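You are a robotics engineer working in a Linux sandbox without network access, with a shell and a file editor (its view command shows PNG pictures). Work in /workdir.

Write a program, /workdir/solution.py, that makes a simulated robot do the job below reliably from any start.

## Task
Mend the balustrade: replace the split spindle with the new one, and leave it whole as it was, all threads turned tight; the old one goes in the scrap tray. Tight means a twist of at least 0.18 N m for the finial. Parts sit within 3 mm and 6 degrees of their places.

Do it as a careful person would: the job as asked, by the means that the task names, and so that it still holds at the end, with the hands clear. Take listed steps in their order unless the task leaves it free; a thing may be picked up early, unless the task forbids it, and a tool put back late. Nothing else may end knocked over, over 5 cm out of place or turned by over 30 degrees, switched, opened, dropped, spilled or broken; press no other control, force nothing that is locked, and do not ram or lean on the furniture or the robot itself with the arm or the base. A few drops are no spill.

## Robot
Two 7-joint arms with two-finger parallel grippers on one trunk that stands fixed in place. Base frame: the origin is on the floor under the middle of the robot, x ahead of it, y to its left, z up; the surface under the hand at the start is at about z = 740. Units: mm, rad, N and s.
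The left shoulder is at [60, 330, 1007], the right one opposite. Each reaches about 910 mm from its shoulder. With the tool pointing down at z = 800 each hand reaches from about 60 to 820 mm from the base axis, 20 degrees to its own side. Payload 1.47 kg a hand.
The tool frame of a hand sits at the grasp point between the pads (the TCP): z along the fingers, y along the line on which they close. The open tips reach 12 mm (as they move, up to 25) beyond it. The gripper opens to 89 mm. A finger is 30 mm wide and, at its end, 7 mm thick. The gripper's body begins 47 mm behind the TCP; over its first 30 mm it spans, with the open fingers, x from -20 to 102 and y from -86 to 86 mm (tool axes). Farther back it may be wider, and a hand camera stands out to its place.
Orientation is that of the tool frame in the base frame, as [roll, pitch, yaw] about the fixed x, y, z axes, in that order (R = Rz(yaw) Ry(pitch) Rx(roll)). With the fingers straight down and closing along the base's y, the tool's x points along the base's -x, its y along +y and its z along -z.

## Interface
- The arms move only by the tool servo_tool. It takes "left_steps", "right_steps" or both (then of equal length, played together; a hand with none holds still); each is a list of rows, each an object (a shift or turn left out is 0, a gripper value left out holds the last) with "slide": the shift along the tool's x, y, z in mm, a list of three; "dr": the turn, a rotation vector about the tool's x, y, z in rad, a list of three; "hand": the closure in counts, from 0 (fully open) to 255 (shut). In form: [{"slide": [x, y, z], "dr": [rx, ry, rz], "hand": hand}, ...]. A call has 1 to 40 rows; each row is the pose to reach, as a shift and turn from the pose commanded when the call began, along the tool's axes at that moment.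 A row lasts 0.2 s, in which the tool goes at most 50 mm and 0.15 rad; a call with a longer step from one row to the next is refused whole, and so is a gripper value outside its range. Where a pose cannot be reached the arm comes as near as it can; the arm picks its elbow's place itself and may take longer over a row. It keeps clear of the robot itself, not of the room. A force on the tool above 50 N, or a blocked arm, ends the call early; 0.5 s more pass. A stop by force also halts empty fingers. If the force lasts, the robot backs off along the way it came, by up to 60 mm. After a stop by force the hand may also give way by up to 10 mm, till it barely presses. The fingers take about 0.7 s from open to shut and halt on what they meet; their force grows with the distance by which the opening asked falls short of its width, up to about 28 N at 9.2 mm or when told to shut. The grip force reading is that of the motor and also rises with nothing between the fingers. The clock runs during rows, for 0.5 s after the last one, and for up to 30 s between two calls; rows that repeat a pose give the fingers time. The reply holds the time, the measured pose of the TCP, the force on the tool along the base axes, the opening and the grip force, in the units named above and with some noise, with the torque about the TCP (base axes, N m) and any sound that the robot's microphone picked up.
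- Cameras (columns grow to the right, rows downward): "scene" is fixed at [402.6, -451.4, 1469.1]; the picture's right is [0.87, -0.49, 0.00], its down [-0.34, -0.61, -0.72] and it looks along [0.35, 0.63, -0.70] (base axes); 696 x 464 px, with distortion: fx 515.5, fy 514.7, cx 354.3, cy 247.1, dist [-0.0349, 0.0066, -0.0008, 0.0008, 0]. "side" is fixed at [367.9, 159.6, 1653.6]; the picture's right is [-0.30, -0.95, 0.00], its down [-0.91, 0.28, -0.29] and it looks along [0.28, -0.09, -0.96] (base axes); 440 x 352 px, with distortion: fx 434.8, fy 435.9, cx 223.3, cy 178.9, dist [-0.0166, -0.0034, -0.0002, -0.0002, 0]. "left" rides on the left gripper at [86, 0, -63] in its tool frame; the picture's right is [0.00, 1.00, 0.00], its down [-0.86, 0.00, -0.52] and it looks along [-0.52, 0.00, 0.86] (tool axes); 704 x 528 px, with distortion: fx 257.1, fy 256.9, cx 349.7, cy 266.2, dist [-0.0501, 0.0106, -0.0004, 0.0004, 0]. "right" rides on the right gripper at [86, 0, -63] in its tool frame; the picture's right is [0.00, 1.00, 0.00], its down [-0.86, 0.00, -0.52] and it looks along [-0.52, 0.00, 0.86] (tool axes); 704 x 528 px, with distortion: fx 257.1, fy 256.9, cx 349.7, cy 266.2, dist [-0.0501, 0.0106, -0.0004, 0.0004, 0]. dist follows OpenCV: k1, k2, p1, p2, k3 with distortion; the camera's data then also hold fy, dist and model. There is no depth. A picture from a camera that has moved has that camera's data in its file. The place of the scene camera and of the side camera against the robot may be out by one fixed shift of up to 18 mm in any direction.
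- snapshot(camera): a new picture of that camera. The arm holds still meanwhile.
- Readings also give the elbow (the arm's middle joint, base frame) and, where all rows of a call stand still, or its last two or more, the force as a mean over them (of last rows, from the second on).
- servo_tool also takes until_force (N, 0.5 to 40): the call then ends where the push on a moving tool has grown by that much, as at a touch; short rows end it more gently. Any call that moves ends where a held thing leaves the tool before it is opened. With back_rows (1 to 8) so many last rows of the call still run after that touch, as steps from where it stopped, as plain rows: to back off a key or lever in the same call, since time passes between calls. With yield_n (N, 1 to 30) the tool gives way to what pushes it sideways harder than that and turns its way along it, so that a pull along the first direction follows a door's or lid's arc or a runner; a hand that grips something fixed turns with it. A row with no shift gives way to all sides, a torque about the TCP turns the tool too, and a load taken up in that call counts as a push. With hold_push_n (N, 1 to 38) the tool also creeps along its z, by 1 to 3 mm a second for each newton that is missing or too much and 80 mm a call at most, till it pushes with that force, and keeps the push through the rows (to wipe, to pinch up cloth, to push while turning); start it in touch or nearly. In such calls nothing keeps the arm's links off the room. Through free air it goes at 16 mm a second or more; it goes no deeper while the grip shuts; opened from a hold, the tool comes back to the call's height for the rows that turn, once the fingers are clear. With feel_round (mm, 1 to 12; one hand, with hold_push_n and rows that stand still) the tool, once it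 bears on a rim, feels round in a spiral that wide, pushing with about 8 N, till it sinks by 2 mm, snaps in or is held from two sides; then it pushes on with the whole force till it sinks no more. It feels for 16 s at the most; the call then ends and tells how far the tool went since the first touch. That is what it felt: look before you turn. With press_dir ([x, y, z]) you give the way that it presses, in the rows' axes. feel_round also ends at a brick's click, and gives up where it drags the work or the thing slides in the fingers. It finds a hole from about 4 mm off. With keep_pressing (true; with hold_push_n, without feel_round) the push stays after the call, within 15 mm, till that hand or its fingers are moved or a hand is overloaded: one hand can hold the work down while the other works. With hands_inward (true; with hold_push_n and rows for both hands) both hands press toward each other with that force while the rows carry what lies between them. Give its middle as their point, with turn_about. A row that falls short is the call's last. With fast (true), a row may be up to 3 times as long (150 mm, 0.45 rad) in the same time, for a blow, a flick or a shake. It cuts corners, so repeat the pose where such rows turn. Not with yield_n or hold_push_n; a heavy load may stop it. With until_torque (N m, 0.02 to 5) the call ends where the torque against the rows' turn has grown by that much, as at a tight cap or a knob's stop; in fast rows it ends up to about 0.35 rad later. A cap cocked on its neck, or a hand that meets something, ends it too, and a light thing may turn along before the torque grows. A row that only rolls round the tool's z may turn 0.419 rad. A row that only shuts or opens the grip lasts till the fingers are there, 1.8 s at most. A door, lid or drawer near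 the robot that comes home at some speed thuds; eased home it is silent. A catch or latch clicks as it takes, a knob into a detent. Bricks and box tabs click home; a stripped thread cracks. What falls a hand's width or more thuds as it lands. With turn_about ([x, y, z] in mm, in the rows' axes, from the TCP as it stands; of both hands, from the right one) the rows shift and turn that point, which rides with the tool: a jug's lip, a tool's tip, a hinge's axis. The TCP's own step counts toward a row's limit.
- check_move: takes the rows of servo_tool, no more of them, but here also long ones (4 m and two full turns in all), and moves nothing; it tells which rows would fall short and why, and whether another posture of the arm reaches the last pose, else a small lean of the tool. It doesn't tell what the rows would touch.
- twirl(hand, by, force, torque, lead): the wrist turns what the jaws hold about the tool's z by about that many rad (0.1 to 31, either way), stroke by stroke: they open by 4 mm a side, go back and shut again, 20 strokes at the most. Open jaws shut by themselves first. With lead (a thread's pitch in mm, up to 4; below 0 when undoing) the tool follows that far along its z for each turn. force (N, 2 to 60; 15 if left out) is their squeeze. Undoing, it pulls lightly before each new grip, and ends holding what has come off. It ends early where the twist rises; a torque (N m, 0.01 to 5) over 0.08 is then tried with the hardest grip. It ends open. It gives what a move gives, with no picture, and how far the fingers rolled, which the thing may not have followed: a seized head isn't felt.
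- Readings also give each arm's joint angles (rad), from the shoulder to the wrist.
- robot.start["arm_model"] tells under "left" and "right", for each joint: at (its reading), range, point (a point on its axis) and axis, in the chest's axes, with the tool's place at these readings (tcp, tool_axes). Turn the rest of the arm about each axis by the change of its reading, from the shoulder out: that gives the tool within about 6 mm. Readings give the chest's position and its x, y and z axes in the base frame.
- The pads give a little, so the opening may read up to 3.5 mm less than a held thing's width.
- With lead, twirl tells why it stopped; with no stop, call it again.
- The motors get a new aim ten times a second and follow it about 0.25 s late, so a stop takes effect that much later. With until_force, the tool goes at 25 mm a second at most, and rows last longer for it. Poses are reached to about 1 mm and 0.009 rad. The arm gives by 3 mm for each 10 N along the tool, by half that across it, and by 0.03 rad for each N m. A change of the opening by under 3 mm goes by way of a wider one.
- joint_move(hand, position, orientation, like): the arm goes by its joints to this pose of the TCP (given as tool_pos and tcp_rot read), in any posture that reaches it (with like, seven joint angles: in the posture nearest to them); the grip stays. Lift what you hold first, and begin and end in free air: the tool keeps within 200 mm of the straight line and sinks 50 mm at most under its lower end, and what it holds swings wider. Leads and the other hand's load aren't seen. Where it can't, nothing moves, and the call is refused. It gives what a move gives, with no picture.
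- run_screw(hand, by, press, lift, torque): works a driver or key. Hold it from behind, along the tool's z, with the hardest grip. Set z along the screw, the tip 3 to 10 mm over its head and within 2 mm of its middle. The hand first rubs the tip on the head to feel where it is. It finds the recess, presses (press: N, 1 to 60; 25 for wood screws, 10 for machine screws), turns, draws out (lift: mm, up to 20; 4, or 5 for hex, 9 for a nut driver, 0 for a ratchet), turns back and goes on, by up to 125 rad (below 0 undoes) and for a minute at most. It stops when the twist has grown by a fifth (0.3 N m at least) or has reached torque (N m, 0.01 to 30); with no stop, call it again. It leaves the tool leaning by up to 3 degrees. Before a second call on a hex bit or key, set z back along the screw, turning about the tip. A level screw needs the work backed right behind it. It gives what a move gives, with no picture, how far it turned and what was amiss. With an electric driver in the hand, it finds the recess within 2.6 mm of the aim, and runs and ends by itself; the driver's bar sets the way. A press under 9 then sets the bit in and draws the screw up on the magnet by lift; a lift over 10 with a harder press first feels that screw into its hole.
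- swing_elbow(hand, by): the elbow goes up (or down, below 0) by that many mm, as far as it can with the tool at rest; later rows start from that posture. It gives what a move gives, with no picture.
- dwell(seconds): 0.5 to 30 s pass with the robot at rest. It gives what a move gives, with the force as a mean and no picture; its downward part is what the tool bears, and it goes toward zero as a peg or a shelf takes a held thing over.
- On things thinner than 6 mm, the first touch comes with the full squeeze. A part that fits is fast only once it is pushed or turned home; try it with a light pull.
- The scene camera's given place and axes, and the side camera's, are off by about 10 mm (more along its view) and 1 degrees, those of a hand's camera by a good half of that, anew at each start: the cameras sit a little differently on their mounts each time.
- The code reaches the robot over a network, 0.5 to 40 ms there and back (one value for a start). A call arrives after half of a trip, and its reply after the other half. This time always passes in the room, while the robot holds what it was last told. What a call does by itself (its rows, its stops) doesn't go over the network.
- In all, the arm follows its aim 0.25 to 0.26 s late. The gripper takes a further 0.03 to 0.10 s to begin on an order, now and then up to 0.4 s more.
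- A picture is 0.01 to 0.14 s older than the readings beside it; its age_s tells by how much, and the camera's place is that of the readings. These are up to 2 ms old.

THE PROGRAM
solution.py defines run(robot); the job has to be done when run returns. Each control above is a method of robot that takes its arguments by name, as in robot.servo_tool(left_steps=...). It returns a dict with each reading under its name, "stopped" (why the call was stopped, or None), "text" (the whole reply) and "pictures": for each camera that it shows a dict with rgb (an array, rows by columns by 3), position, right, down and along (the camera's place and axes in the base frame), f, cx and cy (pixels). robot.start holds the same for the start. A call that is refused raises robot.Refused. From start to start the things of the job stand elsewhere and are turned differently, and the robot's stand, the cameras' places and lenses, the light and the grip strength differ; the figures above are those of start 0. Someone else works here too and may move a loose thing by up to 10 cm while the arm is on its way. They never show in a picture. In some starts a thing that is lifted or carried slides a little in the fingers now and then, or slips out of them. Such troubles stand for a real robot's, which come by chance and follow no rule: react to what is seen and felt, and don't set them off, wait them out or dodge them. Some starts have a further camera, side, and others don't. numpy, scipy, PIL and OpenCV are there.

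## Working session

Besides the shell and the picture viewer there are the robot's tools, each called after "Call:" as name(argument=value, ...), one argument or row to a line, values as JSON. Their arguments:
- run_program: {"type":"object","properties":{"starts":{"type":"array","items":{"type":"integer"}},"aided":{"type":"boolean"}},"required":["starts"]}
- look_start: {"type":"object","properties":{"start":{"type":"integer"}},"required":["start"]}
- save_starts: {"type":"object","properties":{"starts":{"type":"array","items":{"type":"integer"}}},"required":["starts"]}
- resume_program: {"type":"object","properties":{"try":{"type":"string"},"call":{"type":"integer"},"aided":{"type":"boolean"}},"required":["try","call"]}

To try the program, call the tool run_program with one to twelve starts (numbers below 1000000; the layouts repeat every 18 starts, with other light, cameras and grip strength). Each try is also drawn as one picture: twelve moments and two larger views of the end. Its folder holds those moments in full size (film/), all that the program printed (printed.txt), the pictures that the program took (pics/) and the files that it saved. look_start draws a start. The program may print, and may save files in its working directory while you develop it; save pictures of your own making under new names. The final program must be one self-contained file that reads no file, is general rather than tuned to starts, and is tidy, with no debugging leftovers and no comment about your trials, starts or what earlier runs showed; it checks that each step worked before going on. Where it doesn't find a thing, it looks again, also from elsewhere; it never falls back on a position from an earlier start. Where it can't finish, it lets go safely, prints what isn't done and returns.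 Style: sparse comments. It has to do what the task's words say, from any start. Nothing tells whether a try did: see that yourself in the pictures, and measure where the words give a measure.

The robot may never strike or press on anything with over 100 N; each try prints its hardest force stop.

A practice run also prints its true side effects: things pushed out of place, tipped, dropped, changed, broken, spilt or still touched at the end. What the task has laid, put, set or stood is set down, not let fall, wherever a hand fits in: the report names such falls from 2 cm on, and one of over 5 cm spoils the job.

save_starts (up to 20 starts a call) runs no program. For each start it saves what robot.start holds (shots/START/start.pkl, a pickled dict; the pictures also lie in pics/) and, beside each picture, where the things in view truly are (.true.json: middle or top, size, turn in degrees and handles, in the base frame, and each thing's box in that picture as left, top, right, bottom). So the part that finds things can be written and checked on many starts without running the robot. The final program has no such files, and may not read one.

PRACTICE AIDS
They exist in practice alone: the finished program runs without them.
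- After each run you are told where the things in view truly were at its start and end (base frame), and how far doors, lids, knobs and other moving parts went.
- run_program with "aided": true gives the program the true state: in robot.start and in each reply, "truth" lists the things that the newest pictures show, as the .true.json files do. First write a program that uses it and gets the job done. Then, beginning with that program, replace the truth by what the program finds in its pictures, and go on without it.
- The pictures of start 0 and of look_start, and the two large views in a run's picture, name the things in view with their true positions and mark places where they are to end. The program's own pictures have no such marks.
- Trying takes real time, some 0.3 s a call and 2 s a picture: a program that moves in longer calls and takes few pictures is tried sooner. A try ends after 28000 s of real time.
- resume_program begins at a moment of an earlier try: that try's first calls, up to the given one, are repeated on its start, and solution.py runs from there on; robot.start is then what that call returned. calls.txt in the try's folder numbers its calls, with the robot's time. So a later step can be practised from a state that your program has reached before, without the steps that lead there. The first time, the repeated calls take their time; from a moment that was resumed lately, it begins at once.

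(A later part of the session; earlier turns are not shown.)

```bash
cd /workdir && cat src/50_planning.py src/60_bench.py
```

```text
# ---------------------------------------------------------------- room to move

CELL, MAP_LOW, MAP_HIGH = 2.0, np.array((60, -640)), np.array((1060, 640))
CLUTTER_LOW = 26.0
Grasp = namedtuple("Grasp", "cost arm hold pick place opening")


def disc(radius):
    return cv2.getStructuringElement(cv2.MORPH_ELLIPSE, (2 * round(radius / CELL) + 1,) * 2)


class Relief:
    """How high things stand above the table, cell by cell."""

    def __init__(self, table, things, clutter=0.0):
        heights = np.zeros(((MAP_HIGH - MAP_LOW) / CELL).astype(int), np.float32)
        pieces = [pose(piece) for shape, pose in things for piece in (TRAY_WALLS if shape is TRAY else shape).pieces]
        for points in sorted(pieces, key=lambda points: points[:, 2].max()):
            outline = cv2.convexHull(np.round(16 * (points[:, 1::-1] - MAP_LOW[::-1]) / CELL).astype(np.int32))
            cv2.fillConvexPoly(heights, outline, points[:, 2].max() - table, shift=4)
        self.table, self.widened = table, {0: np.maximum(heights, clutter)}

    @staticmethod
    def at(image, points):
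        cells = np.clip(np.round((points[..., :2] - MAP_LOW) / CELL).astype(int), 0, np.array(image.shape) - 1)
        return image[cells[..., 0], cells[..., 1]]

    def heights(self, margin=0):
        if margin not in self.widened:
            self.widened[margin] = cv2.dilate(self.widened[0], disc(margin))
        return self.widened[margin]

    def lift(self, points, margin):
        """How far the points must rise to clear all that is within `margin` to their sides."""
        return float((self.table + self.at(self.heights(margin), points) - points[:, 2]).max())

    def headroom(self, points):
        """How far the points must rise to travel safely."""
        return max(self.lift(points, 18) + 22, 0)

    def gap(self, points):
        gap = 0
        for margin in (2, 6, 12, 30):
            if self.lift(points, margin) > 0:
                break
            gap = margin
        return gap

    def room(self):
        return CELL * cv2.distanceTransform((self.heights() < 1).astype(np.uint8), cv2.DIST_L2, 5)


def clutter_heights(views, table, known, behind):
    """Whatever else hides the table. Wide patches, and those on which the views differ, rise steeply."""
    def patches(mask, fill, least):
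        mask = cv2.morphologyEx(mask.astype(np.uint8), cv2.MORPH_CLOSE, disc(fill))
        return cv2.morphologyEx(mask, cv2.MORPH_OPEN, disc(least))

    cells = grid(MAP_LOW, MAP_HIGH, CELL, table)
    bare = shown = 0.0
    for view in views:
        view.cover(known)
        value, seen = view.read(view.maps["table"], cells)
        bare, shown = bare + value * seen, shown + seen
    taken = patches((bare < 0.35 * shown) | ((shown == 0) & (Relief(table, known).heights(30) == 0)), 6, 4)
    solid = cv2.dilate(patches(bare < 0.1 * shown, 2, 10), disc(12))
    tall = patches(taken, 2, 60) | patches((bare < 0.93 * shown) & (solid == 0) & (cells[..., 0] > behind), 14, 44)
    tall[cells[..., 0] < behind - 350] = 0  # The floor shows there, past the table's edge.
    return CLUTTER_LOW * taken + 2 * CELL * np.minimum(cv2.distanceTransform(tall, cv2.DIST_L2, 5), 60)


def route(arm, start, goal, relief, points):
    """The arm's way, raised until the tool's `points` clear everything; it ends above the goal."""
    path = [start] + arm.way(start, goal)
    needed = np.array([pose.p[2] + relief.headroom(pose(points)) for pose in path])
    along = np.cumsum([0] + [norm((b.p - a.p)[:2]) + 60 * norm(b.R - a.R) for a, b in zip(path, path[1:])])
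    heights = (needed - np.maximum(np.abs(along[:, None] - along) - 12, 0)).max(1)
    return [Pose(at_height(pose.p, z), pose.R) for pose, z in zip(path, heights)]


def holds(shape):
    """Ways to have a part between the pads, as (cost, its pose in the tool frame)."""
    tip = tip_reach(shape.width)
    if shape is RAIL:
        return [(abs(along) / 25 + (4 - depth) / 2, Pose((along, 0, tip - depth), DOWN @ turn(Z * angle)))
                for angle in (0, math.pi) for along in (0, -28, 28, -55, 55) for depth in (4, 1)]
    # Each way: cost, tilt from the fingers, place across and up the pads, shift along the part's axis.
    if shape is FINIAL:
        ways = ([(0, 0, 0, 14, 0), (0, 1.42, 0, 11, 0), (0.5, 1.0, -5, 8, 0), (0.5, 1.85, 5, 8, 0)]
                + [(0, tilt, -7, 8, 0) for tilt in (0.45, 0.55, 0.65)])
    else:
        across = ((1.15, -6, 4.5), (1.35, -3, 5), (math.pi / 2, 0, 6.5))
        ways = ([(0, 0, 0, 3, 0)] + [(0, tilt, 0, 11, 0) for tilt in (0.65, 0.8, 0.95)]
                + [(2, tilt, -9, 4, 0) for tilt in (0.68, 0.79, 0.9)]
                + [(0.2 + abs(along) / 20, *way, along) for way in across for along in (0, -31, 31)])
    return [(cost, Pose((side * aside, 0, tip - depth), turn(Y * side * tilt) @ DOWN) @ Pose(along * Z))
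            for cost, tilt, aside, depth, along in ways for side in ((1, -1) if tilt else (1,))]


def symmetries(shape):
    spins = [turn(Z * angle) for angle in np.arange(1 if shape is RAIL else 24) * math.pi / 12]
    return spins if shape in (RAIL, FINIAL) else spins + [DOWN @ spin for spin in spins]


def stances(arm, shape, hold, poses, relief, most_lean):
    """Tool poses that have the held part at one of the poses, as (cost, tool pose, gap to other things)."""
    points, found = hand_points(shape.width + 10), []
    for pose in poses:
        for spin in symmetries(shape):
            tool = Pose(pose.p, pose.R @ spin) @ hold.inv
            lean = math.acos(np.clip(-tool.R[2, 2], -1, 1))
            if lean > most_lean or abs(tool.R[2, 1]) > (0.6 if shape is RAIL else 0.13) or not arm.at_ease(tool):
                continue
            wound, stretch, gap = abs(arm.twist(tool) - math.pi), arm.stretch(tool), relief.gap(tool(points))
            if gap:
                inward = -tool.R[:, 2] @ unit((tool.p - arm.shoulder) * (1, 1, 0))
                swung = max(wound - TRAVEL_TWIST, 0) if shape is RAIL else 0
                found.append((lean ** 2 + 2 * max(inward, 0) + 0.04 * wound ** 2 + 3 * swung + 3 / min(gap, 12)
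                              + stretch + 10 * max(stretch - 0.92, 0), tool, gap))
    return sorted(found, key=lambda stance: stance[0])


def grasps(arm, shape, pose, goals, relief, most_lean):
    """The ways in which an arm could take a part to one of the goals."""
    found = []
    for cost, hold in holds(shape):
        picks = stances(arm, shape, hold, [pose], relief, most_lean)[:6]
        places = stances(arm, shape, hold, goals, relief, most_lean)[:6] if picks else []
        for (a, pick, gap), (b, place, _) in itertools.product(picks, places):
            effort = cost + a + b + 0.2 * norm(pick.R - place.R)
            found.append(Grasp(effort, arm, hold, pick, place, shape.width + 8 + 1.1 * gap))
    return found


# ---------------------------------------------------------------- knowing where things are

class Part:
    """A loose thing: the `seats` in the balustrade that it may take, and its last `pose`, if still `known`."""

    def __init__(self, name, shape, seats=(), pose=None):
        self.name, self.shape, self.seats, self.pose = name, shape, seats, pose
        self.known = pose is not None
        self.missing = self.tight = False
        self.tries = self.balks = self.drags = 0
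        self.tried, self.doubts = [], []

    def doubt(self, eye):
        """It seems to have left its place, unless a picture from there has said so wrongly before."""
        if all(norm(eye - old_eye) > 25 or norm(self.pose.p - place) > 6 for old_eye, place in self.doubts):
            self.doubts.append((eye, self.pose.p))
            self.known = False

    @property
    def upright(self):
        return abs(self.pose.R[2, 2]) > 0.9

    @property
    def seat(self):
        """The seat that it is in, or just above."""
        for seat in self.seats if self.known and self.upright else ():
            offset = self.pose.p - seat.p
            if norm(offset[:2]) < 6 and -5 < offset[2] < 26:
                return seat
        return None

    @property
    def proud(self):
        """How far it is short of home in its seat."""
        return self.pose(self.shape.spine)[:, 2].max() - self.seat(self.shape.spine)[:, 2].max()


class Bench:
    """The two arms and what they have seen."""

    def __init__(self, robot):
        self.arms = [Arm(robot, "right"), Arm(robot, "left")]
        self.busy = self.frame = self.lead = None
        self.table, self.clutter, self.parts = TABLE_ABOUT, 0.0, []

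    def things(self, *but):
        return [(FRAME, self.frame)] + [(p.shape, p.pose) for p in self.parts if p.known and p not in but]

    def relief(self, *but):
        return Relief(self.table, self.things(*but), self.clutter)

    def nearest_arm(self, p):
        return min(self.arms, key=lambda arm: norm(p - arm.shoulder))

    def engage(self, arm):
        """Give one arm the work to itself."""
        if self.busy is not arm:
            self.withdraw()
        self.busy = arm

    def travel(self, arm, goal):
        """Bring the hand above the goal."""
        self.engage(arm)
        path = route(arm, arm.pose, goal, self.relief(), arm.bulk())
        near = [math.ceil(arm.twist(pose)) if arm.elbow(pose)[0] < 0 else 0 for pose in path]
        stops = [0] + [k for k in range(1, len(path)) if near[k] not in (0, near[k - 1])] + [len(path)]
        for first, last in zip(stops, stops[1:]):
            if first:
                arm.square_up()
            if not arm.follow(path[first:last]):
                raise Trouble(f"the {arm.side} arm was held up on its way")

    def hover(self, arm, goal):
        self.travel(arm, goal)
        arm.settle(Pose(at_height(goal.p, arm.pose.p[2]), goal.R), 1.5)

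    def withdraw(self):
        if self.busy:
            self.travel(self.busy, self.busy.rest)
            self.busy.unwind()
            self.busy = None

    def lookouts(self, arm):
        """Tool poses that show the balustrade and the table round it from all sides."""
        return [arm.nearest(self.frame((along * arm.sign, before, 230)), twist) for along, before, twist in
                ((110, 120, 1.9), (110, 60, 0.7), (140, 30, 3.3), (120, 70, 4.9))]

    def survey(self):
        """Find the balustrade, and from it the true places of the hand cameras."""
        for arm in self.arms:
            arm.open(0)
            arm.unwind()
        for ahead in (50, 130, -30):
            views = []
            for arm in self.arms:
                arm.camera = None
                arm.follow([arm.rest.shifted(ahead * X)])
                arm.roll_to(4.9)
                views.append(arm.look())
                arm.unwind()
            self.frame = find_balustrade(views)
            if self.frame is not None and self.close_in(views):
                return views
        raise Stuck("the balustrade was not found")

    def close_in(self, views):
        for arm in sorted(self.arms, key=lambda arm: -norm(self.frame.p - arm.shoulder)):
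            for stand in self.lookouts(arm):
                self.frame, _ = fit(views, BALUSTRADE, self.frame, free((15, 15, 1), (0, 0, 0.03)),
                                    (16, 10, 6, 3), True)
                self.travel(arm, stand)
                views.append(arm.look())
        self.frame, share = fit(views, BALUSTRADE, self.frame, free((9, 9, 1), (0, 0, 0.02)), (16, 8, 4, 2), True)
        if share < 0.55 or min(filling(views, FINIAL, seat)[0] for seat in self.seats(POST_X, FINIAL_Z)) < 0.6:
            self.withdraw()
            return False
        self.table = self.feel_rail(self.busy) - RAIL_Z - 6.5
        self.frame, _ = fit(views, BALUSTRADE, Pose(at_height(self.frame.p, self.table), self.frame.R),
                            free((5, 5, 0), (0, 0, 0.01)), (8, 4, 2, 2), True)
        return True

    def feel_rail(self, arm):
        """The height of the rail's top, by a light touch with the shut fingers."""
        self.travel(arm, arm.posed(self.frame((82 * arm.sign, 0, RAIL_Z + 55)), math.pi))
        if arm.rise(self.frame.p[2] + RAIL_Z + 15 - arm.pose.p[2], 1.5, until_force=3):
            raise Stuck("the rail was not felt where it was seen")
        top = arm.pose.p[2] - tip_reach(arm.opening)
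        arm.rise(70)
        return top

    def seats(self, along, height):
        return [self.frame @ Pose((x, 0, height)) for x in along]

    def take_stock(self, views):
        holes, posts, top = self.seats(HOLE_X, SPINDLE_Z), self.seats(POST_X, FINIAL_Z), self.seats([0], RAIL_Z)
        self.rail = Part("rail", RAIL, top, top[0])
        self.finials = [Part("finial", FINIAL, [post], post) for post in posts]
        self.parts = [self.rail] + self.finials
        for view in views:
            view.cover(self.things()[1:])
        bad = min(holes, key=lambda hole: filling(views, SPINDLE, hole)[0])
        if filling(views, SPINDLE, bad)[0] > 0.6:
            raise Stuck("no spindle looks split")
        self.split, self.tray = Part("split spindle", SPLIT, holes, bad), Part("scrap tray", TRAY)
        spare = Part("new spindle", SPINDLE, holes)
        self.spindles = [Part("spindle", SPINDLE, holes, hole) for hole in holes if hole is not bad] + [spare]
        self.parts += self.spindles + [self.split, self.tray]
        for part in (spare, self.tray):
            found = best_match(self.single_out(part, views), part.shape, self.likely_poses(part, views))
            part.pose, part.known = found.pose, found.score > 0
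        self.round_up()
        self.clutter = clutter_heights(views, self.table, self.things(), self.frame.p[0])
        self.lead = self.nearest_arm(spare.pose.p)

    def single_out(self, part, views):
        """Blank the other things out of the pictures."""
        loads = [(arm.held.shape, arm.pose @ arm.hold) for arm in self.arms if arm.held not in (None, part)]
        for view in views:
            view.cover(self.things(part, self.tray) + loads)
        return views

    def likely_poses(self, part, views):
        spots = grid((140, -520), (960, 520), 4 if part.shape.width < 28 else 7, self.table).reshape(-1, 3)
        height = Relief.at(self.relief(part).heights(), spots)
        spots[:, 2] += np.where(height <= TRAY_FLOOR + 1, height, 0)
        return self.free_seats(part) + guesses(views, part.shape, spots[height < 45], 10)

    def free_seats(self, part):
        return [seat for seat in part.seats if all(other is part or other.seat is not seat for other in self.parts)]

    def shows(self, part, views, least=IN_VIEW):
        """Whether the part's last place has its colour; None if too little of that place is in view."""
        fill, visible = filling(self.single_out(part, views), part.shape, part.pose)
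        return bool(fill > FILLED) if visible > least else None

    def track(self, part, view):
        """Refit a part at its place; True if it is there. It stays known if the picture cannot tell."""
        shown = self.shows(part, [view])
        if shown is None:
            return False
        score, pose = best_match([view], part.shape, [part.pose], part.seats)
        if score and apart(part.shape, pose, part.pose) < 9:
            part.pose = pose
            return True
        if score or not shown:
            part.doubt(view.pose.p)
        return False

    def search(self, part, views):
        """Seek a part anywhere. The match has a score only if pictures from two sides agree on it."""
        shape = part.shape
        self.single_out(part, views)
        glimpse = best_match(views[-1:], shape, self.likely_poses(part, views[-1:]), part.seats)
        best = Match(0.0, glimpse.pose) if glimpse.score > 1.25 else NO_MATCH
        leads = [([best.pose], False), ([best.pose], shape is not TRAY)] if best.pose else []
        if len(views) > 2 and shape is not TRAY:
            clouds = sorted(lumps(views, shape, self.table), key=lambda cloud: norm(cloud.mean(0) - views[-1].tool.p))
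            leads += [(attitudes(shape, cloud), True) for cloud in clouds[:4]]
        for poses, loose in leads:
            witnesses = [view for view in views if filling([view], shape, poses[0])[1] > IN_VIEW][-3:]
            eyes = [unit(view.pose.p - poses[0].p) for view in witnesses]
            if any(norm(eye - eyes[-1]) > 0.3 for eye in eyes):
                found = best_match(witnesses, shape, poses, part.seats, loose)
                if found.score > best.score + 0.04:
                    best = Match(found.score, trued(shape, found.pose))
        return best

    def scrapped(self):
        inside = np.abs(self.tray.pose.inv(self.split.pose(SPLIT.spine)))
        return self.split.known and bool((inside < (60, 40, 22)).all())

    def look(self, arm, *but):
        """A picture; things that it shows to have left their places are no longer known."""
        view = arm.look()
        if self.split.seat or (self.tray.known and self.scrapped()):
            but += (self.split,)
        for part in self.parts:
            if part.known and part not in but and self.shows(part, [view], 0.5) is False:
                part.doubt(view.pose.p)
        return view

    def vantage(self, arm, part, pose, eyes):
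        """The nearby place for the hand that shows the part at a pose best, from another side than the `eyes`."""
        relief, points, view = self.relief(), arm.bulk(), copy.copy(arm.view)

        def worth(stand):
            view.tool = stand
            visible = filling(self.single_out(part, [view]), part.shape, pose)[1]
            new = min(norm(unit(view.pose.p - pose.p) - unit(eye - pose.p)) for eye in eyes)
            effort = norm(stand.p - arm.pose.p) / 2000 + abs(arm.twist(stand) - arm.twist(arm.pose)) / 40
            return min(visible, 0.9) + 2 * min(new, 0.35) - effort

        stands = [arm.nearest(pose.p + (x, y, 80 + 0.3 * part.shape.length), twist)
                  for x in (0, -80, -230)[:3 if part.seat else 2] for y in (-80, 0, 80)
                  for twist in (1.2, 1.9, math.pi, 4.4, 5.1)]
        return max((stand.shifted(relief.headroom(stand(points)) * Z) for stand in stands), key=worth)

    def find(self, part):
        """Look for a part where it should be and, if it is not there, from higher up and from all round."""
        arm = self.busy = self.busy or self.arms[0]
        above = at_height(upright(arm.pose).p, self.table + 210)
        stands = [(arm, arm.nearest(above, twist)) for twist in (math.pi, 1.2, 5.0)]
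        for other in sorted(self.arms, key=lambda other: other is not arm):
            beyond = other.nearest(self.frame((200 * other.sign, 0, 230)), 2.2)
            stands += [(other, stand) for stand in self.lookouts(other) + [beyond, other.rest]]
        views, chased = [], []
        for _ in range(36):
            views.append(self.look(arm, part))
            if part.known and self.track(part, views[-1]):
                return
            score, pose = NO_MATCH if part.known and len(views) < 3 else self.search(part, views[-6:])
            if part.known and not score:
                pose = part.pose
            # The more close looks a place has had, the less good a fit is asked for.
            looks = sum(norm(pose.p - p) < 50 for p in chased) if pose else 0
            if score > 1.75 - 0.12 * looks or (part.known and looks > 2 and self.shows(part, views)):
                part.pose, part.known, part.missing = pose, True, False
                return
            part.known &= len(views) < 4
            if pose and looks < 4:
                chased.append(pose.p)
                if not arm.held and norm((pose.p - arm.shoulder)[:2]) > 640:
                    arm = self.nearest_arm(pose.p)
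                stand = self.vantage(arm, part, pose, [view.pose.p for view in views[-3:]])
            elif stands:
                arm, stand = stands.pop(0)
            else:
                break
            self.travel(arm, stand)
        part.missing = True
        raise Trouble(f"the {part.name} was not found")

    def round_up(self):
        """Find whatever has gone astray; True if anything had."""
        astray = False
        for part in self.parts * 2:
            if not part.known and not part.missing and all(arm.held is not part for arm in self.arms):
                self.find(part)
                astray = True
        return astray

    def check_row(self):
        """See that each spindle still stands in its hole; from above, it cannot be told from the base."""
        view = None
        for spindle in sorted(self.spindles, key=lambda spindle: norm(spindle.pose.p - self.frame.p)):
            if spindle.seat and not (view and self.track(spindle, view)):
                self.find(spindle)
                view = self.busy.view
```

```bash
cd /workdir && cat src/70_job.py
```

```text
# ---------------------------------------------------------------- the job

STROKE = 4.0
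TIGHT = 0.26
Step = namedtuple("Step", "action part")


class Job(Bench):
    def free_spot(self, part, rest, near, arms):
        """A pose on bare table close to `near`, with room round it and well within the arms' reach."""
        spots = grid((280, -260), (600, 260), 10, self.table).reshape(-1, 3)
        room = Relief.at(self.relief(part).room(), spots[:, None] + rest(part.shape.spine)).min(1)
        cost = np.linalg.norm((spots - near)[:, :2], axis=1) + 0.15 * np.maximum(90 - room, 0) ** 2
        for arm in arms:
            cost += 3 * np.maximum(np.linalg.norm((spots - arm.shoulder)[:, :2], axis=1) - 580, 0)
        return rest.shifted(spots[cost.argmin()])

    def most_lean(self, arm, part):
        """Only the side where the spare was laid out is known to have room for a leaning arm."""
        return 1.02 if arm is self.lead else float(np.clip(0.1 * (part.balks + 1), 0.2, 0.7))

    def plan(self, part, goals, leans):
        """The easiest grasp that is within reach; those like one that has failed come later."""
        def effort(grasp):
            return grasp.cost + sum(norm(grasp.pick.p - pick.p) < 10 and norm(grasp.pick.R - pick.R) < 0.4
                                    for pick in part.tried)

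        relief = self.relief(part)
        leans = leans or {arm: self.most_lean(arm, part) for arm in self.arms}
        options = [grasp for arm in leans for grasp in grasps(arm, part.shape, part.pose, goals, relief, leans[arm])]
        for grasp in sorted(options, key=effort)[:25]:
            arm, points = grasp.arm, np.vstack([hand_points(grasp.opening), grasp.hold(part.shape.corners)])
            self.engage(arm)
            if arm.reaches(route(arm, arm.pose, grasp.pick, relief, points) + [grasp.pick],
                           route(arm, grasp.pick, grasp.place, relief, points) + [grasp.place]):
                return grasp
        part.balks += 1
        return None

    def stance(self, arm, goals):
        """The easiest tool pose within reach that has the held part at one of the goals, if there is one."""
        relief = self.relief()
        options = stances(arm, arm.held.shape, arm.hold, goals, relief, self.most_lean(arm, arm.held))
        return next((tool for _, tool, _ in options[:25]
                     if arm.reaches(route(arm, arm.pose, tool, relief, arm.bulk()) + [tool])), None)

    def fetch(self, part, goals, leans=None):
        """Pick a part up so that it can go to one of `goals()`. Returns the grasp, or None if there is none."""
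        for _ in range(6):
            planned = part.pose
            grasp = self.plan(part, goals(), leans)
            if grasp is None:
                return None
            arm = grasp.arm
            arm.open(grasp.opening)
            self.travel(arm, grasp.pick)
            if part.seat and part.proud < 2:
                break
            self.track(part, self.look(arm, part))
            if not self.round_up() and np.abs(part.pose(part.shape.spine) - planned(part.shape.spine)).max() < 8:
                break
        else:
            raise Trouble(f"the {part.name} does not stay put")
        pick = part.pose @ planned.inv @ grasp.pick
        part.tried.append(pick)
        arm.settle(Pose(at_height(pick.p, arm.pose.p[2]), pick.R), 1.5)
        arm.follow([pick.shifted(3 * Z)], 5, until_force=5)
        if arm.pose.p[2] > pick.p[2] + 6:
            raise Trouble(f"the fingers met something above the {part.name}")
        arm.settle(pick, 0.8)
        self.grip(arm, part, grasp.hold)
        if not arm.rise(26 if part is self.rail else 14, 3, until_force=12):
            arm.follow([pick], 3, until_force=5)
            arm.open(part.shape.width + 10)
            raise Trouble(f"the {part.name} does not come free")
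        return grasp

    @staticmethod
    def grip(arm, part, hold):
        arm.shut()
        part.known = False
        if not -7 < arm.opening - part.shape.width < 4:
            raise Trouble(f"the fingers missed the {part.name}")
        arm.held, arm.hold = part, hold

    def check_hold(self, arm):
        """See how the part lies in the fingers now; it may have slid."""
        view, axes = self.look(arm, self.tray), arm.pose.R.T
        self.single_out(arm.held, [view])
        freedom = np.vstack([free((2, 0.3, 2), (0.01, 0.05, 0.01)) @ np.kron(np.eye(2), axes), free((0, 0, 5))])
        for slid, least in ((0, 0.5), (math.copysign(12, arm.hold.R[2, 2]), 0.54)):
            guess = arm.pose @ arm.hold @ Pose(slid * Z)
            pose, share = fit([view], arm.held.shape, guess, freedom, (20, 12, 8, 5, 3, 2, 2))
            if share > least:
                arm.hold = arm.pose.inv @ pose
                break
        return view

    def lower(self, arm, goal, gap, force):
        """Line the held part up `gap` above the goal and lower it till it bears; how far it stays short."""
        place = goal @ arm.hold.inv
        arm.settle(Pose(at_height(place.p, max(arm.pose.p[2], place.p[2] + gap)), place.R), 2.0)
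        if arm.follow([place.shifted(gap * Z)], 5, until_force=force):
            arm.settle(place.shifted(gap * Z))
            arm.rise(-gap - 8, 1.5, until_force=force)
        return arm.pose.p[2] - place.p[2]

    def feel_hold(self, arm, goal):
        """Little of a held spindle shows in a picture, so touch the base beside the hole to feel if it has slid."""
        slid = self.lower(arm, goal.shifted(self.frame.R @ (0, 14, HOLE_DEPTH)), 10, 2.5)
        if slid < -5:
            raise Trouble(f"the {arm.held.name} has turned in the fingers")
        arm.hold = arm.hold.shifted(-slid * arm.pose.R[2])
        arm.rise(5)

    def insert(self, arm, goal, gap):
        """Put the held part in or on its seat, coming from open table and feeling for it if need be."""
        gripped = arm.hold.p
        along, across, _ = self.frame.R.T @ (arm.pose(gripped) - goal.p)
        for _ in range(3):
            if abs(along) > 80 or arm.held.shape is SPINDLE:
                self.travel(arm, goal.shifted(math.copysign(90, across + 30) * self.frame.R[:, 1]) @ arm.hold.inv)
                self.check_hold(arm)
            self.travel(arm, goal @ arm.hold.inv)
            if arm.held.shape is SPINDLE:
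                self.feel_hold(arm, goal)
            else:
                self.check_hold(arm)
            if norm(arm.hold.p - gripped) > 13:
                raise Trouble(f"the {arm.held.name} hangs loose in the fingers")
            short = self.lower(arm, goal, gap, 5)
            if 3 < short < gap:
                short -= arm.pose.p[2]
                arm.servo([{}] * 3, hold_push_n=8, feel_round=4, press_dir=(-arm.pose.R[2]).tolist())
                short += arm.pose.p[2]
            if -5 < short < 3:
                return
            arm.rise(gap, 5)
        raise Trouble(f"the {arm.held.name} does not go home")

    def let_go(self, arm, pose):
        """Open, back off upward and see that the part is where it was put."""
        part = arm.held
        part.pose, part.known, part.tried, part.doubts = pose, True, [], []
        arm.open(arm.opening + 11)
        arm.rise(self.relief().headroom(arm.pose(arm.bulk())) + 10, 10)
        self.find(part)

    def set_down(self, arm, spot):
        part = arm.held
        for _ in range(4):
            self.travel(arm, spot @ arm.hold.inv)
            self.check_hold(arm)
            if not self.round_up():
                if self.lower(arm, spot, 12, 3) < 11:
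                    return self.let_go(arm, spot)
                arm.rise(30)
                self.clutter = Relief(self.table, [(part.shape, spot)], self.clutter).heights()
            spot = self.free_spot(part, spot.shifted(-at_height(spot.p, self.table)), spot.p, [arm])
        raise Trouble(f"the {part.name} could not be set down")

    def loose(self, *but):
        return [part for part in self.parts if part.known and not part.seat and part not in (self.tray, *but)]

    def lay_by(self, part, rest):
        """A pose on bare table at which a part is easy to take."""
        if part is self.rail:
            yaw = heading(part.pose.R[:, 0])
            square = Pose(R=turn(Z * (yaw + wrap(heading(self.frame.R[:, 0]) - yaw, math.pi))))
            return self.free_spot(part, square @ rest, part.pose.p, [self.nearest_arm(self.frame.p)])
        near = self.frame((0, 200, 0)) * (1, 0, 1)
        return self.free_spot(part, Pose(R=turn(Z * heading(self.lead.shoulder - near))) @ rest, near, self.arms)

    def shift(self, part):
        """Move a part to bare table, a finial upright if possible. True if there is a way."""
        for rest in part.shape.rests[:2 if part.shape is FINIAL else 1]:
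            grasp = self.fetch(part, lambda: [self.lay_by(part, rest).shifted(Z)])
            if grasp:
                self.set_down(grasp.arm, (grasp.place @ grasp.hold).shifted(-Z))
                return True
        return False

    def park(self, part):
        """Shift a part or, failing that, what hems it in; as a last resort drag it."""
        spine = part.pose(part.shape.spine)[:, None]
        neighbours = [other for other in self.loose(part, self.split)
                      if np.linalg.norm(other.pose(other.shape.spine) - spine, axis=2).min() < 55]
        if not any(self.shift(one) for one in [part] + neighbours):
            self.drag(min([part] + neighbours, key=lambda one: one.drags))

    def pulls(self, part):
        """Ways to roll or slide a part toward open table, as (arm, start, stroke), the best first."""
        relief, points = self.relief(part), hand_points(0)
        room, spine, options = relief.room(), part.pose(part.shape.spine), []
        tops = self.table + Relief(self.table, [(part.shape, part.pose)]).heights(8)
        axis = at_height(part.pose.R[:, 0 if part is self.rail else 2], 0)
        slides = (0,) if part.shape is FINIAL else (0, -40, 40, -80, 80)
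        for way, ahead, slide in itertools.product(ring(1, 0), (-9, -4, 1, 5, 9, 12), slides):
            shift = (15 - ahead) * way + slide * axis
            rooms = np.array([Relief.at(room, spine + k / 5 * shift) for k in range(1, 6)])
            worth = (rooms[-1].min() + rooms[-1].mean() + 8 * min(rooms.min(), part.shape.width / 2)
                     - 15 * abs(way @ axis) - 0.3 * ahead - abs(slide) / 8)
            p = part.pose.p + 30 * np.sign(slide) * axis
            p = at_height(p + ahead * way, Relief.at(tops, p) + tip_reach(0))
            options.append((worth, p, heading(way), 2.2 * (15 - ahead) * way + slide * axis))
        arms = sorted(self.arms, key=lambda arm: norm(part.pose.p - arm.shoulder))
        for _, p, yaw, stroke in sorted(options, key=lambda option: -option[0]):
            for arm, back in itertools.product(arms, (0, math.pi)):
                start = Pose(p, tool_axes(yaw + back))
                if arm.at_ease(start) and all(relief.gap(start(points) + k / 4 * stroke) for k in range(5)):
                    yield arm, start, stroke

    def drag(self, part):
        """Press on a part that cannot be gripped and draw it out."""
        part.drags += 1
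        arm, start, stroke = next(self.pulls(part), (None,) * 3)
        if part.seat or not arm:
            raise Trouble(f"there is no way to take hold of the {part.name}")
        arm.open(0)
        self.hover(arm, start)
        if arm.follow([start.shifted(8 * Z)], 5, until_force=4):
            arm.settle(start.shifted(8 * Z), 1.0)
            arm.rise(-14, 1.5, until_force=2)
        arm.follow([arm.pose.shifted(stroke)], 4, hold_push_n=3)
        arm.rise(40)
        part.known = False

    def scrap(self, part):
        def goals():
            return [self.tray.pose @ Pose(R=turn(Z * yaw)) @ lying(TRAY_FLOOR + 20, rise)
                    for yaw in (0, -0.25, 0.25, -0.5, 0.5) for rise in (0, -0.15, 0.15)]

        for other in self.loose(part):
            if (np.abs(self.tray.pose.inv(other.pose(other.shape.corners))[:, :2]) < (62, 42)).all(1).any():
                return self.park(other)
        grasp = self.fetch(part, goals)
        if grasp is None:
            return self.park(part)
        arm, place, hold = grasp.arm, grasp.place, grasp.hold
        for _ in range(4):
            before = self.tray.pose
            self.travel(arm, place)
            self.track(self.tray, self.check_hold(arm))
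            if not self.round_up() and apart(TRAY, self.tray.pose, before) < 6:
                goal = place @ hold
                if self.lower(arm, goal.shifted(-8 * Z), 14, 2.5) > 14:
                    break
                lie = Pose(at_height(goal.p, self.table), turn(Z * heading(goal.R[:, 2]))) @ lying(TRAY_FLOOR + 9)
                self.let_go(arm, lie)
                return self.find(self.tray)
            place, hold = self.stance(arm, goals()), arm.hold
            if place is None:
                break
        raise Trouble("the split spindle could not be laid in the tray")

    def replace(self, part):
        """Put a spindle, the rail or a finial in a free seat of its kind."""
        seat, leans = min(self.free_seats(part), key=lambda seat: norm(seat.p - part.pose.p)), None
        if part is self.rail and seat.R[:, 0] @ part.pose.R[:, 0] < 0:
            seat = seat @ Pose(R=turn(Z * math.pi))
        if part.shape is FINIAL:
            seat, leans = seat.shifted(THREAD_LENGTH * Z), {self.nearest_arm(seat.p): 0.05}
        grasp = self.fetch(part, lambda: [seat], leans)
        if grasp is None:
            return self.park(part)
        self.insert(grasp.arm, grasp.place @ grasp.hold, {RAIL: 29, FINIAL: 11, SPINDLE: 14}[part.shape])
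        if part.shape is not FINIAL:
            self.let_go(grasp.arm, seat)
            return self.check_row()
        grasp.arm.held, part.pose, part.known = None, seat, True
        grasp.arm.roll(self.stroke_left(grasp.arm, 1), hold_push_n=4, until_torque=TIGHT)
        return self.tighten(part)

    @staticmethod
    def stroke_left(arm, way):
        return STROKE / 2 + way * arm.sign * (arm.twist(arm.pose) - math.pi)

    def fresh_grip(self, finial, way):
        """Take the finial on its post with a whole stroke ahead; `way` is 1 to screw on, -1 to undo."""
        arm = self.nearest_arm(finial.pose.p)
        start = arm.posed(finial.seat.p + 13 * Z, math.pi + way * arm.sign * STROKE / 2)
        if norm(arm.pose.p - start.p) > 25:
            arm.open(FINIAL.width + 22)
            self.hover(arm, start)
            if not arm.follow([start], 5, until_force=6):
                raise Trouble("the fingers met something above the finial")
        else:
            arm.open(FINIAL.width + 11)
            arm.roll_to(arm.twist(start))
        arm.settle(start, 0.9)
        arm.shut()
        if abs(arm.opening - FINIAL.width) > 5:
            finial.known = False
            raise Trouble("the fingers missed the finial")
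        return arm

    def unscrew(self, finial):
        thread = 2 * math.pi * THREAD_LENGTH / THREAD_PITCH
        for turned in np.arange(STROKE, 1.6 * thread, STROKE):
            arm = self.fresh_grip(finial, -1)
            arm.roll(-STROKE, -STROKE * THREAD_PITCH / (2 * math.pi))
            hold = Pose((arm.pose.p[2] - finial.seat.p[2] - THREAD_LENGTH) * Z, DOWN)
            if turned > thread and arm.rise(8, 1, until_force=6):
                break
        else:
            raise Trouble("the finial does not come off")
        near = finial.seat(-0.15 * self.frame.inv(finial.seat.p) * X + 110 * Y)
        arm.held, arm.hold, finial.known, finial.tight = finial, hold, False, False
        spot = self.free_spot(finial, FINIAL.rests[0], near, [arm])
        self.set_down(arm, Pose(spot.p, arm.posed(spot.p, math.pi).R @ DOWN))

    def tighten(self, finial):
        """Screw the finial down, the last of the way in small turns, till the wrist feels it tight."""
        arm, turned, felt = self.fresh_grip(finial, 1), 0.0, []
        while not (len(felt) > 1 and min(felt[-2:]) > TIGHT or len(felt) > 11 and np.median(felt[-9:]) > 0.2):
            if turned > 3 * math.pi * THREAD_LENGTH / THREAD_PITCH or len(felt) > 60:
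                raise Trouble("the finial does not get tight")
            if self.stroke_left(arm, 1) < 0.2:
                self.fresh_grip(finial, 1)
            left = self.stroke_left(arm, 1)
            if felt:
                arm.roll(0.06)
            elif turned < STROKE:
                arm.roll(left, step=0.2, hold_push_n=4, until_torque=0.15)
            else:
                arm.roll(left, left * THREAD_PITCH / (2 * math.pi), 0.2, until_torque=0.15)
            turned += max(left - self.stroke_left(arm, 1), 0.05)
            if felt or arm.stopped or arm.torque > 0.1:
                felt.append(arm.torque)
            if len(felt) > 3 and np.mean(felt[-4:]) < 0.04:
                felt = []
        arm.open(FINIAL.width + 16)
        arm.rise(60)
        finial.pose = finial.seat
        self.find(finial)
        if not finial.seat or finial.proud > 2.5:
            raise Trouble("the finial is tight but not down on the rail")
        finial.tight = True

    def next_step(self):
        """What is to be done next and to which part, from where the parts are now."""
        loose = [spindle for spindle in self.spindles if not spindle.seat or spindle.proud > 5]
        if self.split.known and not self.split.seat and not self.scrapped():
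            return Step(self.scrap, self.split)
        if self.rail.seat and (loose or self.rail.proud > 3):
            fitted = [finial for finial in self.finials if finial.seat]
            if fitted:
                return Step(self.unscrew, fitted[-1])
            return Step(self.park if loose else self.replace, self.rail)
        if loose and np.abs(self.frame.inv(self.rail.pose(RAIL.spine))[:, 1]).min() < 40:
            return Step(self.park, self.rail)
        if self.split.seat:
            return Step(self.scrap, self.split)
        if loose or not self.rail.seat:
            return Step(self.replace, (loose + [self.rail])[0])
        for finial in sorted(self.finials[::-1], key=lambda finial: finial.missing):
            if not (finial.seat and finial.tight):
                return Step(self.tighten if finial.seat else self.replace, finial)
        return None if self.scrapped() else Step(self.scrap, self.split)

    def recover(self):
        """Empty the hand and get it clear."""
        arm = self.busy
        if arm and arm.held:
            self.put_down(arm)
        elif arm:
            arm.open(arm.opening + 12)
            self.travel(arm, arm.pose)
            self.look(arm)

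    def put_down(self, arm):
        """Lay the held part on bare table, as flat as the hold allows."""
        part = arm.held
        spot = self.lay_by(part, part.shape.rests[0])
        places = (self.stance(arm, [spot.shifted((2 + 40 * abs(tip)) * Z) @ Pose(R=turn(-tip * Y))])
                  for tip in (0, 0.3, 0.6, 0.9, -0.9))
        place = next(filter(None, places), None) or arm.pose.shifted(spot.p - arm.pose(arm.hold.p))
        arm.rise(45)
        self.hover(arm, place.shifted(45 * Z))
        arm.rise(self.table - arm.pose.p[2], 3, until_force=3)
        self.let_go(arm, spot)

    def inspect(self):
        """Look the work over from both ends; True if nothing is left to do."""
        for arm in sorted(self.arms, key=lambda arm: arm is not self.busy):
            self.travel(arm, self.lookouts(arm)[0])
            self.look(arm)
            if arm is self.nearest_arm(self.tray.pose.p):
                self.find(self.tray)
                self.find(self.split)
        self.round_up()
        self.withdraw()
        return self.next_step() is None

    def attempt(self, action, part):
        part.tries += 6 if part.missing else 1
        if part.tries > 16:
            raise Stuck(f"the {part.name} could not be {'found' if part.missing else 'handled'}")
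        return self.find(part) if part.missing else action(part)

    def mend(self):
        self.take_stock(self.survey())
        upset = False
        for _ in range(60):
            try:
                if upset:
                    self.recover()
                    self.round_up()
                    self.check_row()
                    upset = False
                self.round_up()
                step = self.next_step()
                if step:
                    self.attempt(*step)
                elif self.inspect():
                    return
            except Trouble as trouble:
                print(f"Trying again: {trouble}.")
                upset = True
        raise Stuck("too many steps failed")

    def undone(self):
        if self.lead is None:
            return ["the whole job"]
        done = {"split spindle in the tray": self.scrapped(),
                "five sound spindles in place": all(spindle.seat for spindle in self.spindles),
                "rail on": self.rail.seat and self.rail.proud < 3,
                "both finials on and tightened": all(finial.seat and finial.tight for finial in self.finials)}
        return [item for item in done if not done[item]]

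    def stand_down(self):
        """Lower any load till it bears, let go and take the hand away."""
        arm = self.busy
        if arm and arm.held:
            arm.rise(self.table - arm.pose.p[2], 3, until_force=3)
        if arm:
            arm.open(arm.opening + 12)
        self.withdraw()


def run(robot):
    job = Job(robot)
    failures = (Stuck, Trouble, robot.Refused)
    try:
        job.mend()
        print("Done: the balustrade is whole, both finials are tight and the split spindle is in the tray.")
    except failures as reason:
        for step in (job.recover, job.stand_down, job.withdraw):
            with contextlib.suppress(*failures):
                step()
        print(f"Stopped: {reason}. Not done: {'; '.join(job.undone()) or 'the last check'}.")
```

```bash
cd /workdir && cat dev/ev.sh dev/drops.sh dev/lg.sh dev/m3.py; sh dev/drops.sh 025; ls runs/025_start138; tail -30 runs/025_start138/log.txt | cut -c1-330
```

```text
#!/bin/sh
# ev.sh run from-pattern count [tags]
grep -E "${4:-STEP|DROP|PRINT|SEARCH|TRACK|GRASP|HOLD|SHORT}" /workdir/runs/$1/log.txt | grep -v "PRINT.*DROP" | sed -n "/$2/,\$p" | sed -E 's/ +/ /g; s/\[ /[/g; s/ \([0-9.]+s\)//' | cut -c1-${W:-160} | head -$3
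#!/bin/sh
for d in /workdir/runs/$1_start*; do echo "${d##*start}: $(grep -E "^DROP|PRINT.*left the" $d/log.txt | sed -E 's/ ax.*//; s/\.[0-9]?//g; s/ +/ /g; s/DROP //; s/PRINT Trying again: the/NAT/; s/ left the fingers//; s/ spindle//' | tr '\n' ';') ey $(grep -v '^#[1-3] ' $d/log.txt | grep -oE ' ey [0-9]+' | cut -c5- | sort -n | tail -1) $(grep -c leant $d/log.txt)"; done
#!/bin/sh
# lg.sh run pattern before after [nth]
f=/workdir/runs/$1/log.txt
n=$(grep -n -- "$2" $f | sed -n "${5:-1}p" | cut -d: -f1)
sed -n "$((n-$3>1?n-$3:1)),$((n+$4))p" $f | sed -E "s/ q \[[^]]*\]//; s/ ey -?[0-9]+//; s/\{'until_force': ([0-9.]+)\}/uf\1/; s/ +/ /g; s/\[ /[/g; s/ \([0-9.]+s\)$//" | cut -c1-${W:-190}

def meddle(rec, wrap_):
    rng = np.random.default_rng(int(abs(rec.start['left_tool_pos'][0] * 1000 + rec.start['right_tool_pos'][1] * 10)) + SEED)
    real, st, count = Arm.follow, dict(part=None, at=None, n=0), {}
    def follow(arm, poses, step=30, **o):
        part = arm.held
        if part is not st['part']:
            ok = part and st['n'] < MOST and count.get(id(part), 0) < 2 and rng.random() < CHANCE[part.name.split()[-1]]
            st.update(part=part, at=rng.uniform(*RANGE) if ok else None)
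        if part and st['at']:
            path = [arm.pose] + spaced([arm.pose] + list(poses), min(step, 4), 0.145)
            off = np.array([abs((p @ arm.hold).p[0] - part.seats[0].p[0]) for p in path]) > st['at']
            if off.any() and not off.all():
                k = int(np.flatnonzero(off != off[0])[0]); st['at'] = None
                if not real(arm, path[k:0:-4][::-1], step, **o): return False
                st['n'] += 1; count[id(part)] = count.get(id(part), 0) + 1; rec.note('DROP', part.name, fmt(arm.pose @ arm.hold))
                arm.open(arm.opening + 14)
                raise Lost('DROP ' + part.name)
        return real(arm, poses, step, **o)
    Arm.follow = follow
SEED, CHANCE, MOST, RANGE = 0, dict(finial=0.25, rail=0.75, spindle=0.3), 4, (2, 60)
102: finial [597 -73 908];rail [599 84 895];split [572 34 829];new [594 35 836]; ey 371 0
130: rail [607 139 894]; ey 376 0
131: finial [582 251 907];finial [574 -66 907];rail [567 89 891];NAT new;NAT new;new [563 -18 835];NAT new;NAT new; ey 371 0
133: finial [603 -74 908];rail [586 72 893];finial [561 -56 900 ]; ey 370 0
134: NAT finial;rail [567 90 892 ];new [ 556 -117 829];NAT rail;rail [595 89 895]; ey 379 0
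135: rail [603 93 895 ];rail [572 89 894];finial [561 248 901];finial [577 -74 903]; ey 367 0
137: spindle [579 -21 836];spindle [609 145 836]; ey 376 0
138: finial [558 245 891];rail [581 85 894];split [549 36 819];split [557 -64 905];NAT finial; ey 378 0
77:  ey 372 0
83: split [574 35 832];new [606 35 836]; ey 377 0
calls.pkl
calls.txt
film
film.png
log.txt
pics
printed.txt
solution.py
#470 snapshot r look<look<find<round_up 
SEARCH finial 1.92 [395.  -37.2 753.7] ax[-49 -87   2] yaw -119 [99, 98] ERR [-0.   0.8 -0.3] true yaw -30.0 tilt 90 (1.0s)
#471 check_move r reaches<plan<fetch<shift every row is in reach
GRASP right hold [-7.   0.  16.8] pick [390.7 -44.9 769.6] ax[ 38  68 -62] yaw 61 tw 2.6 place [364.9  34.5 770.3] ax[ 58 -17 -80] yaw 163 tw 1.4 open 48 (0.2s)
#472 704s r open<fetch<shift<park  [ 395.2 -115.9  892.1] f [ 0.6 -0.6 -0.7] tz 0.02 w 48.3 q [-0.   0.   0.9 -0. ] ey -325 
#473 705s r follow<follow<travel<fetch  [ 386.  -126.5  887.2] f [-0.9 -0.7  0.6] tz 0.0 w 48.3 q [-0.   0.   0.8 -0.1] ey -329 
#474 706s r follow<follow<travel<fetch  [ 375.1 -134.6  870.8] f [-0.9  0.2 -0.1] tz 0.01 w 48.3 q [-0.  -0.   0.8 -0.1] ey -330 
#475 710s r follow<follow<travel<fetch  [390.  -42.3 815.2] f [-0.6  0.2 -0.4] tz 0.04 w 48.3 q [-1.3  2.4  0.6 -2.6] ey -252 
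#476 snapshot r look<look<fetch<shift 
TRACK finial OK [395.1 -37.1 753.7] ax[-50 -87   2] yaw -120 [100, 55, 100, 54] ERR [ 0.1  0.9 -0.3] true yaw -30.0 tilt 90 (0.1s)
#477 711s r follow<follow<settle<fetch  [389.7 -44.5 816.3] f [-0.2  0.2 -0.1] tz 0.02 w 48.3 q [-1.3  2.4  0.6 -2.6] ey -258 
#478 713s r follow<follow<fetch<shift {'until_force': 5} [390.8 -46.2 772.9] f [0.4 0.7 0. ] tz 0.03 w 48.3 q [-1.1  2.5  0.9 -2.5] ey -179 
#479 714s r follow<follow<settle<fetch  [390.4 -44.5 771.3] f [-0.2  0.3 -0.6] tz -0.03 w 48.3 q [-1.1  2.5  0.9 -2.5] ey -175 
#480 715s r follow<follow<settle<fetch  [391.1 -45.  770.1] f [ 0.6  0.6 -0.6] tz 0.0 w 48.3 q [-1.1  2.5  0.9 -2.5] ey -171 
#481 716s r shut<grip<fetch<shift  [391.1 -45.1 770. ] f [-0.3 -0.2 -0.2] tz 0.0 w 26.4 q [-1.1  2.5  0.9 -2.5] ey -171 
#482 717s r follow<follow<rise<fetch {'until_force': 12} [392.2 -45.  783.3] f [ 0.3  0.5 -0.8] tz 0.0 w 26.4 q [-1.1  2.4  0.8 -2.5] ey -190 
#483 719s r follow<follow<travel<set_down  [ 344.5 -126.7  801.6] f [0.2 1.  0.1] tz 0.01 w 26.4 q [-1.5  1.8 -0.5 -2.3] ey -416 
#484 joint_move repose<square_up<travel<set_down REFUSED it found no way there; nothing moved
#485 check_move r reaches<stance<put_down<recover right hand would fall short: row 16, 17, 18, 19, 20, 21, 22, 23, 24, 25, 26, 27, 28, 29, 30, 31, 32, 33 (row 16: joint 1, 7 at its end (1 is at the shoulder); s
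#486 check_move r reaches<stance<put_down<recover every row is in reach
#487 720s r follow<follow<rise<put_down  [ 344.5 -128.2  844.4] f [ 0.7  0.1 -0.4] tz 0.0 w 26.4 q [-1.3  2.  -0.7 -2.5] ey -453 
#488 723s r follow<follow<travel<hover  [ 317.8 -184.1  839.2] f [-0.1 -1.3  0.2] tz 0.01 w 26.4 q [-1.5  2.3 -1.  -2.4] ey -414 
#489 joint_move repose<square_up<travel<hover REFUSED it found no way there; nothing moved
#490 728s r follow<follow<rise<stand_down {'until_force': 3} [ 317.  -183.6  779.5] f [0.2 0.4 0.4] tz 0.02 w 26.4 q [-1.8  2.1 -0.8 -2.3] ey -387 stopped in row 22 (right hand): the force on the tool changed by as much as was asked; the commanded pose now 
#491 729s r open<stand_down  [ 317.  -183.6  779.6] f [ 0.3 -0.2  1.2] tz -0.01 w 38.3 q [-1.8  2.1 -0.8 -2.3] ey -387 
#492 730s r follow<follow<travel<withdraw  [ 328.7 -193.5  919.8] f [ 0.2  0.2 -0.2] tz 0.0 w 38.3 q [-1.3  2.4 -1.2 -2.4] ey -436 
#493 734s r repose<square_up<travel<withdraw  [ 328.6 -194.   919.6] f [ 0.   0.8 -0.6] tz 0.0 w 38.3 q [ 0.1  0.1  1.  -0.2] ey -357 
#494 737s r follow<follow<travel<withdraw  [ 399.6 -259.6 1041.4] f [-0.6  0.3  0.5] tz 0.01 w 38.3 q [ 0.   0.   1.3 -0. ] ey -338 
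#495 738s r repose<unwind<withdraw<stand_down  [ 399.9 -259.3 1040.2] f [ 0.1 -0.3  0.6] tz 0.0 w 38.3 q [ 0.   0.   1.3 -0. ] ey -344 
PRINT Stopped: it found no way there; nothing moved. Not done: both finials on and tightened.
```

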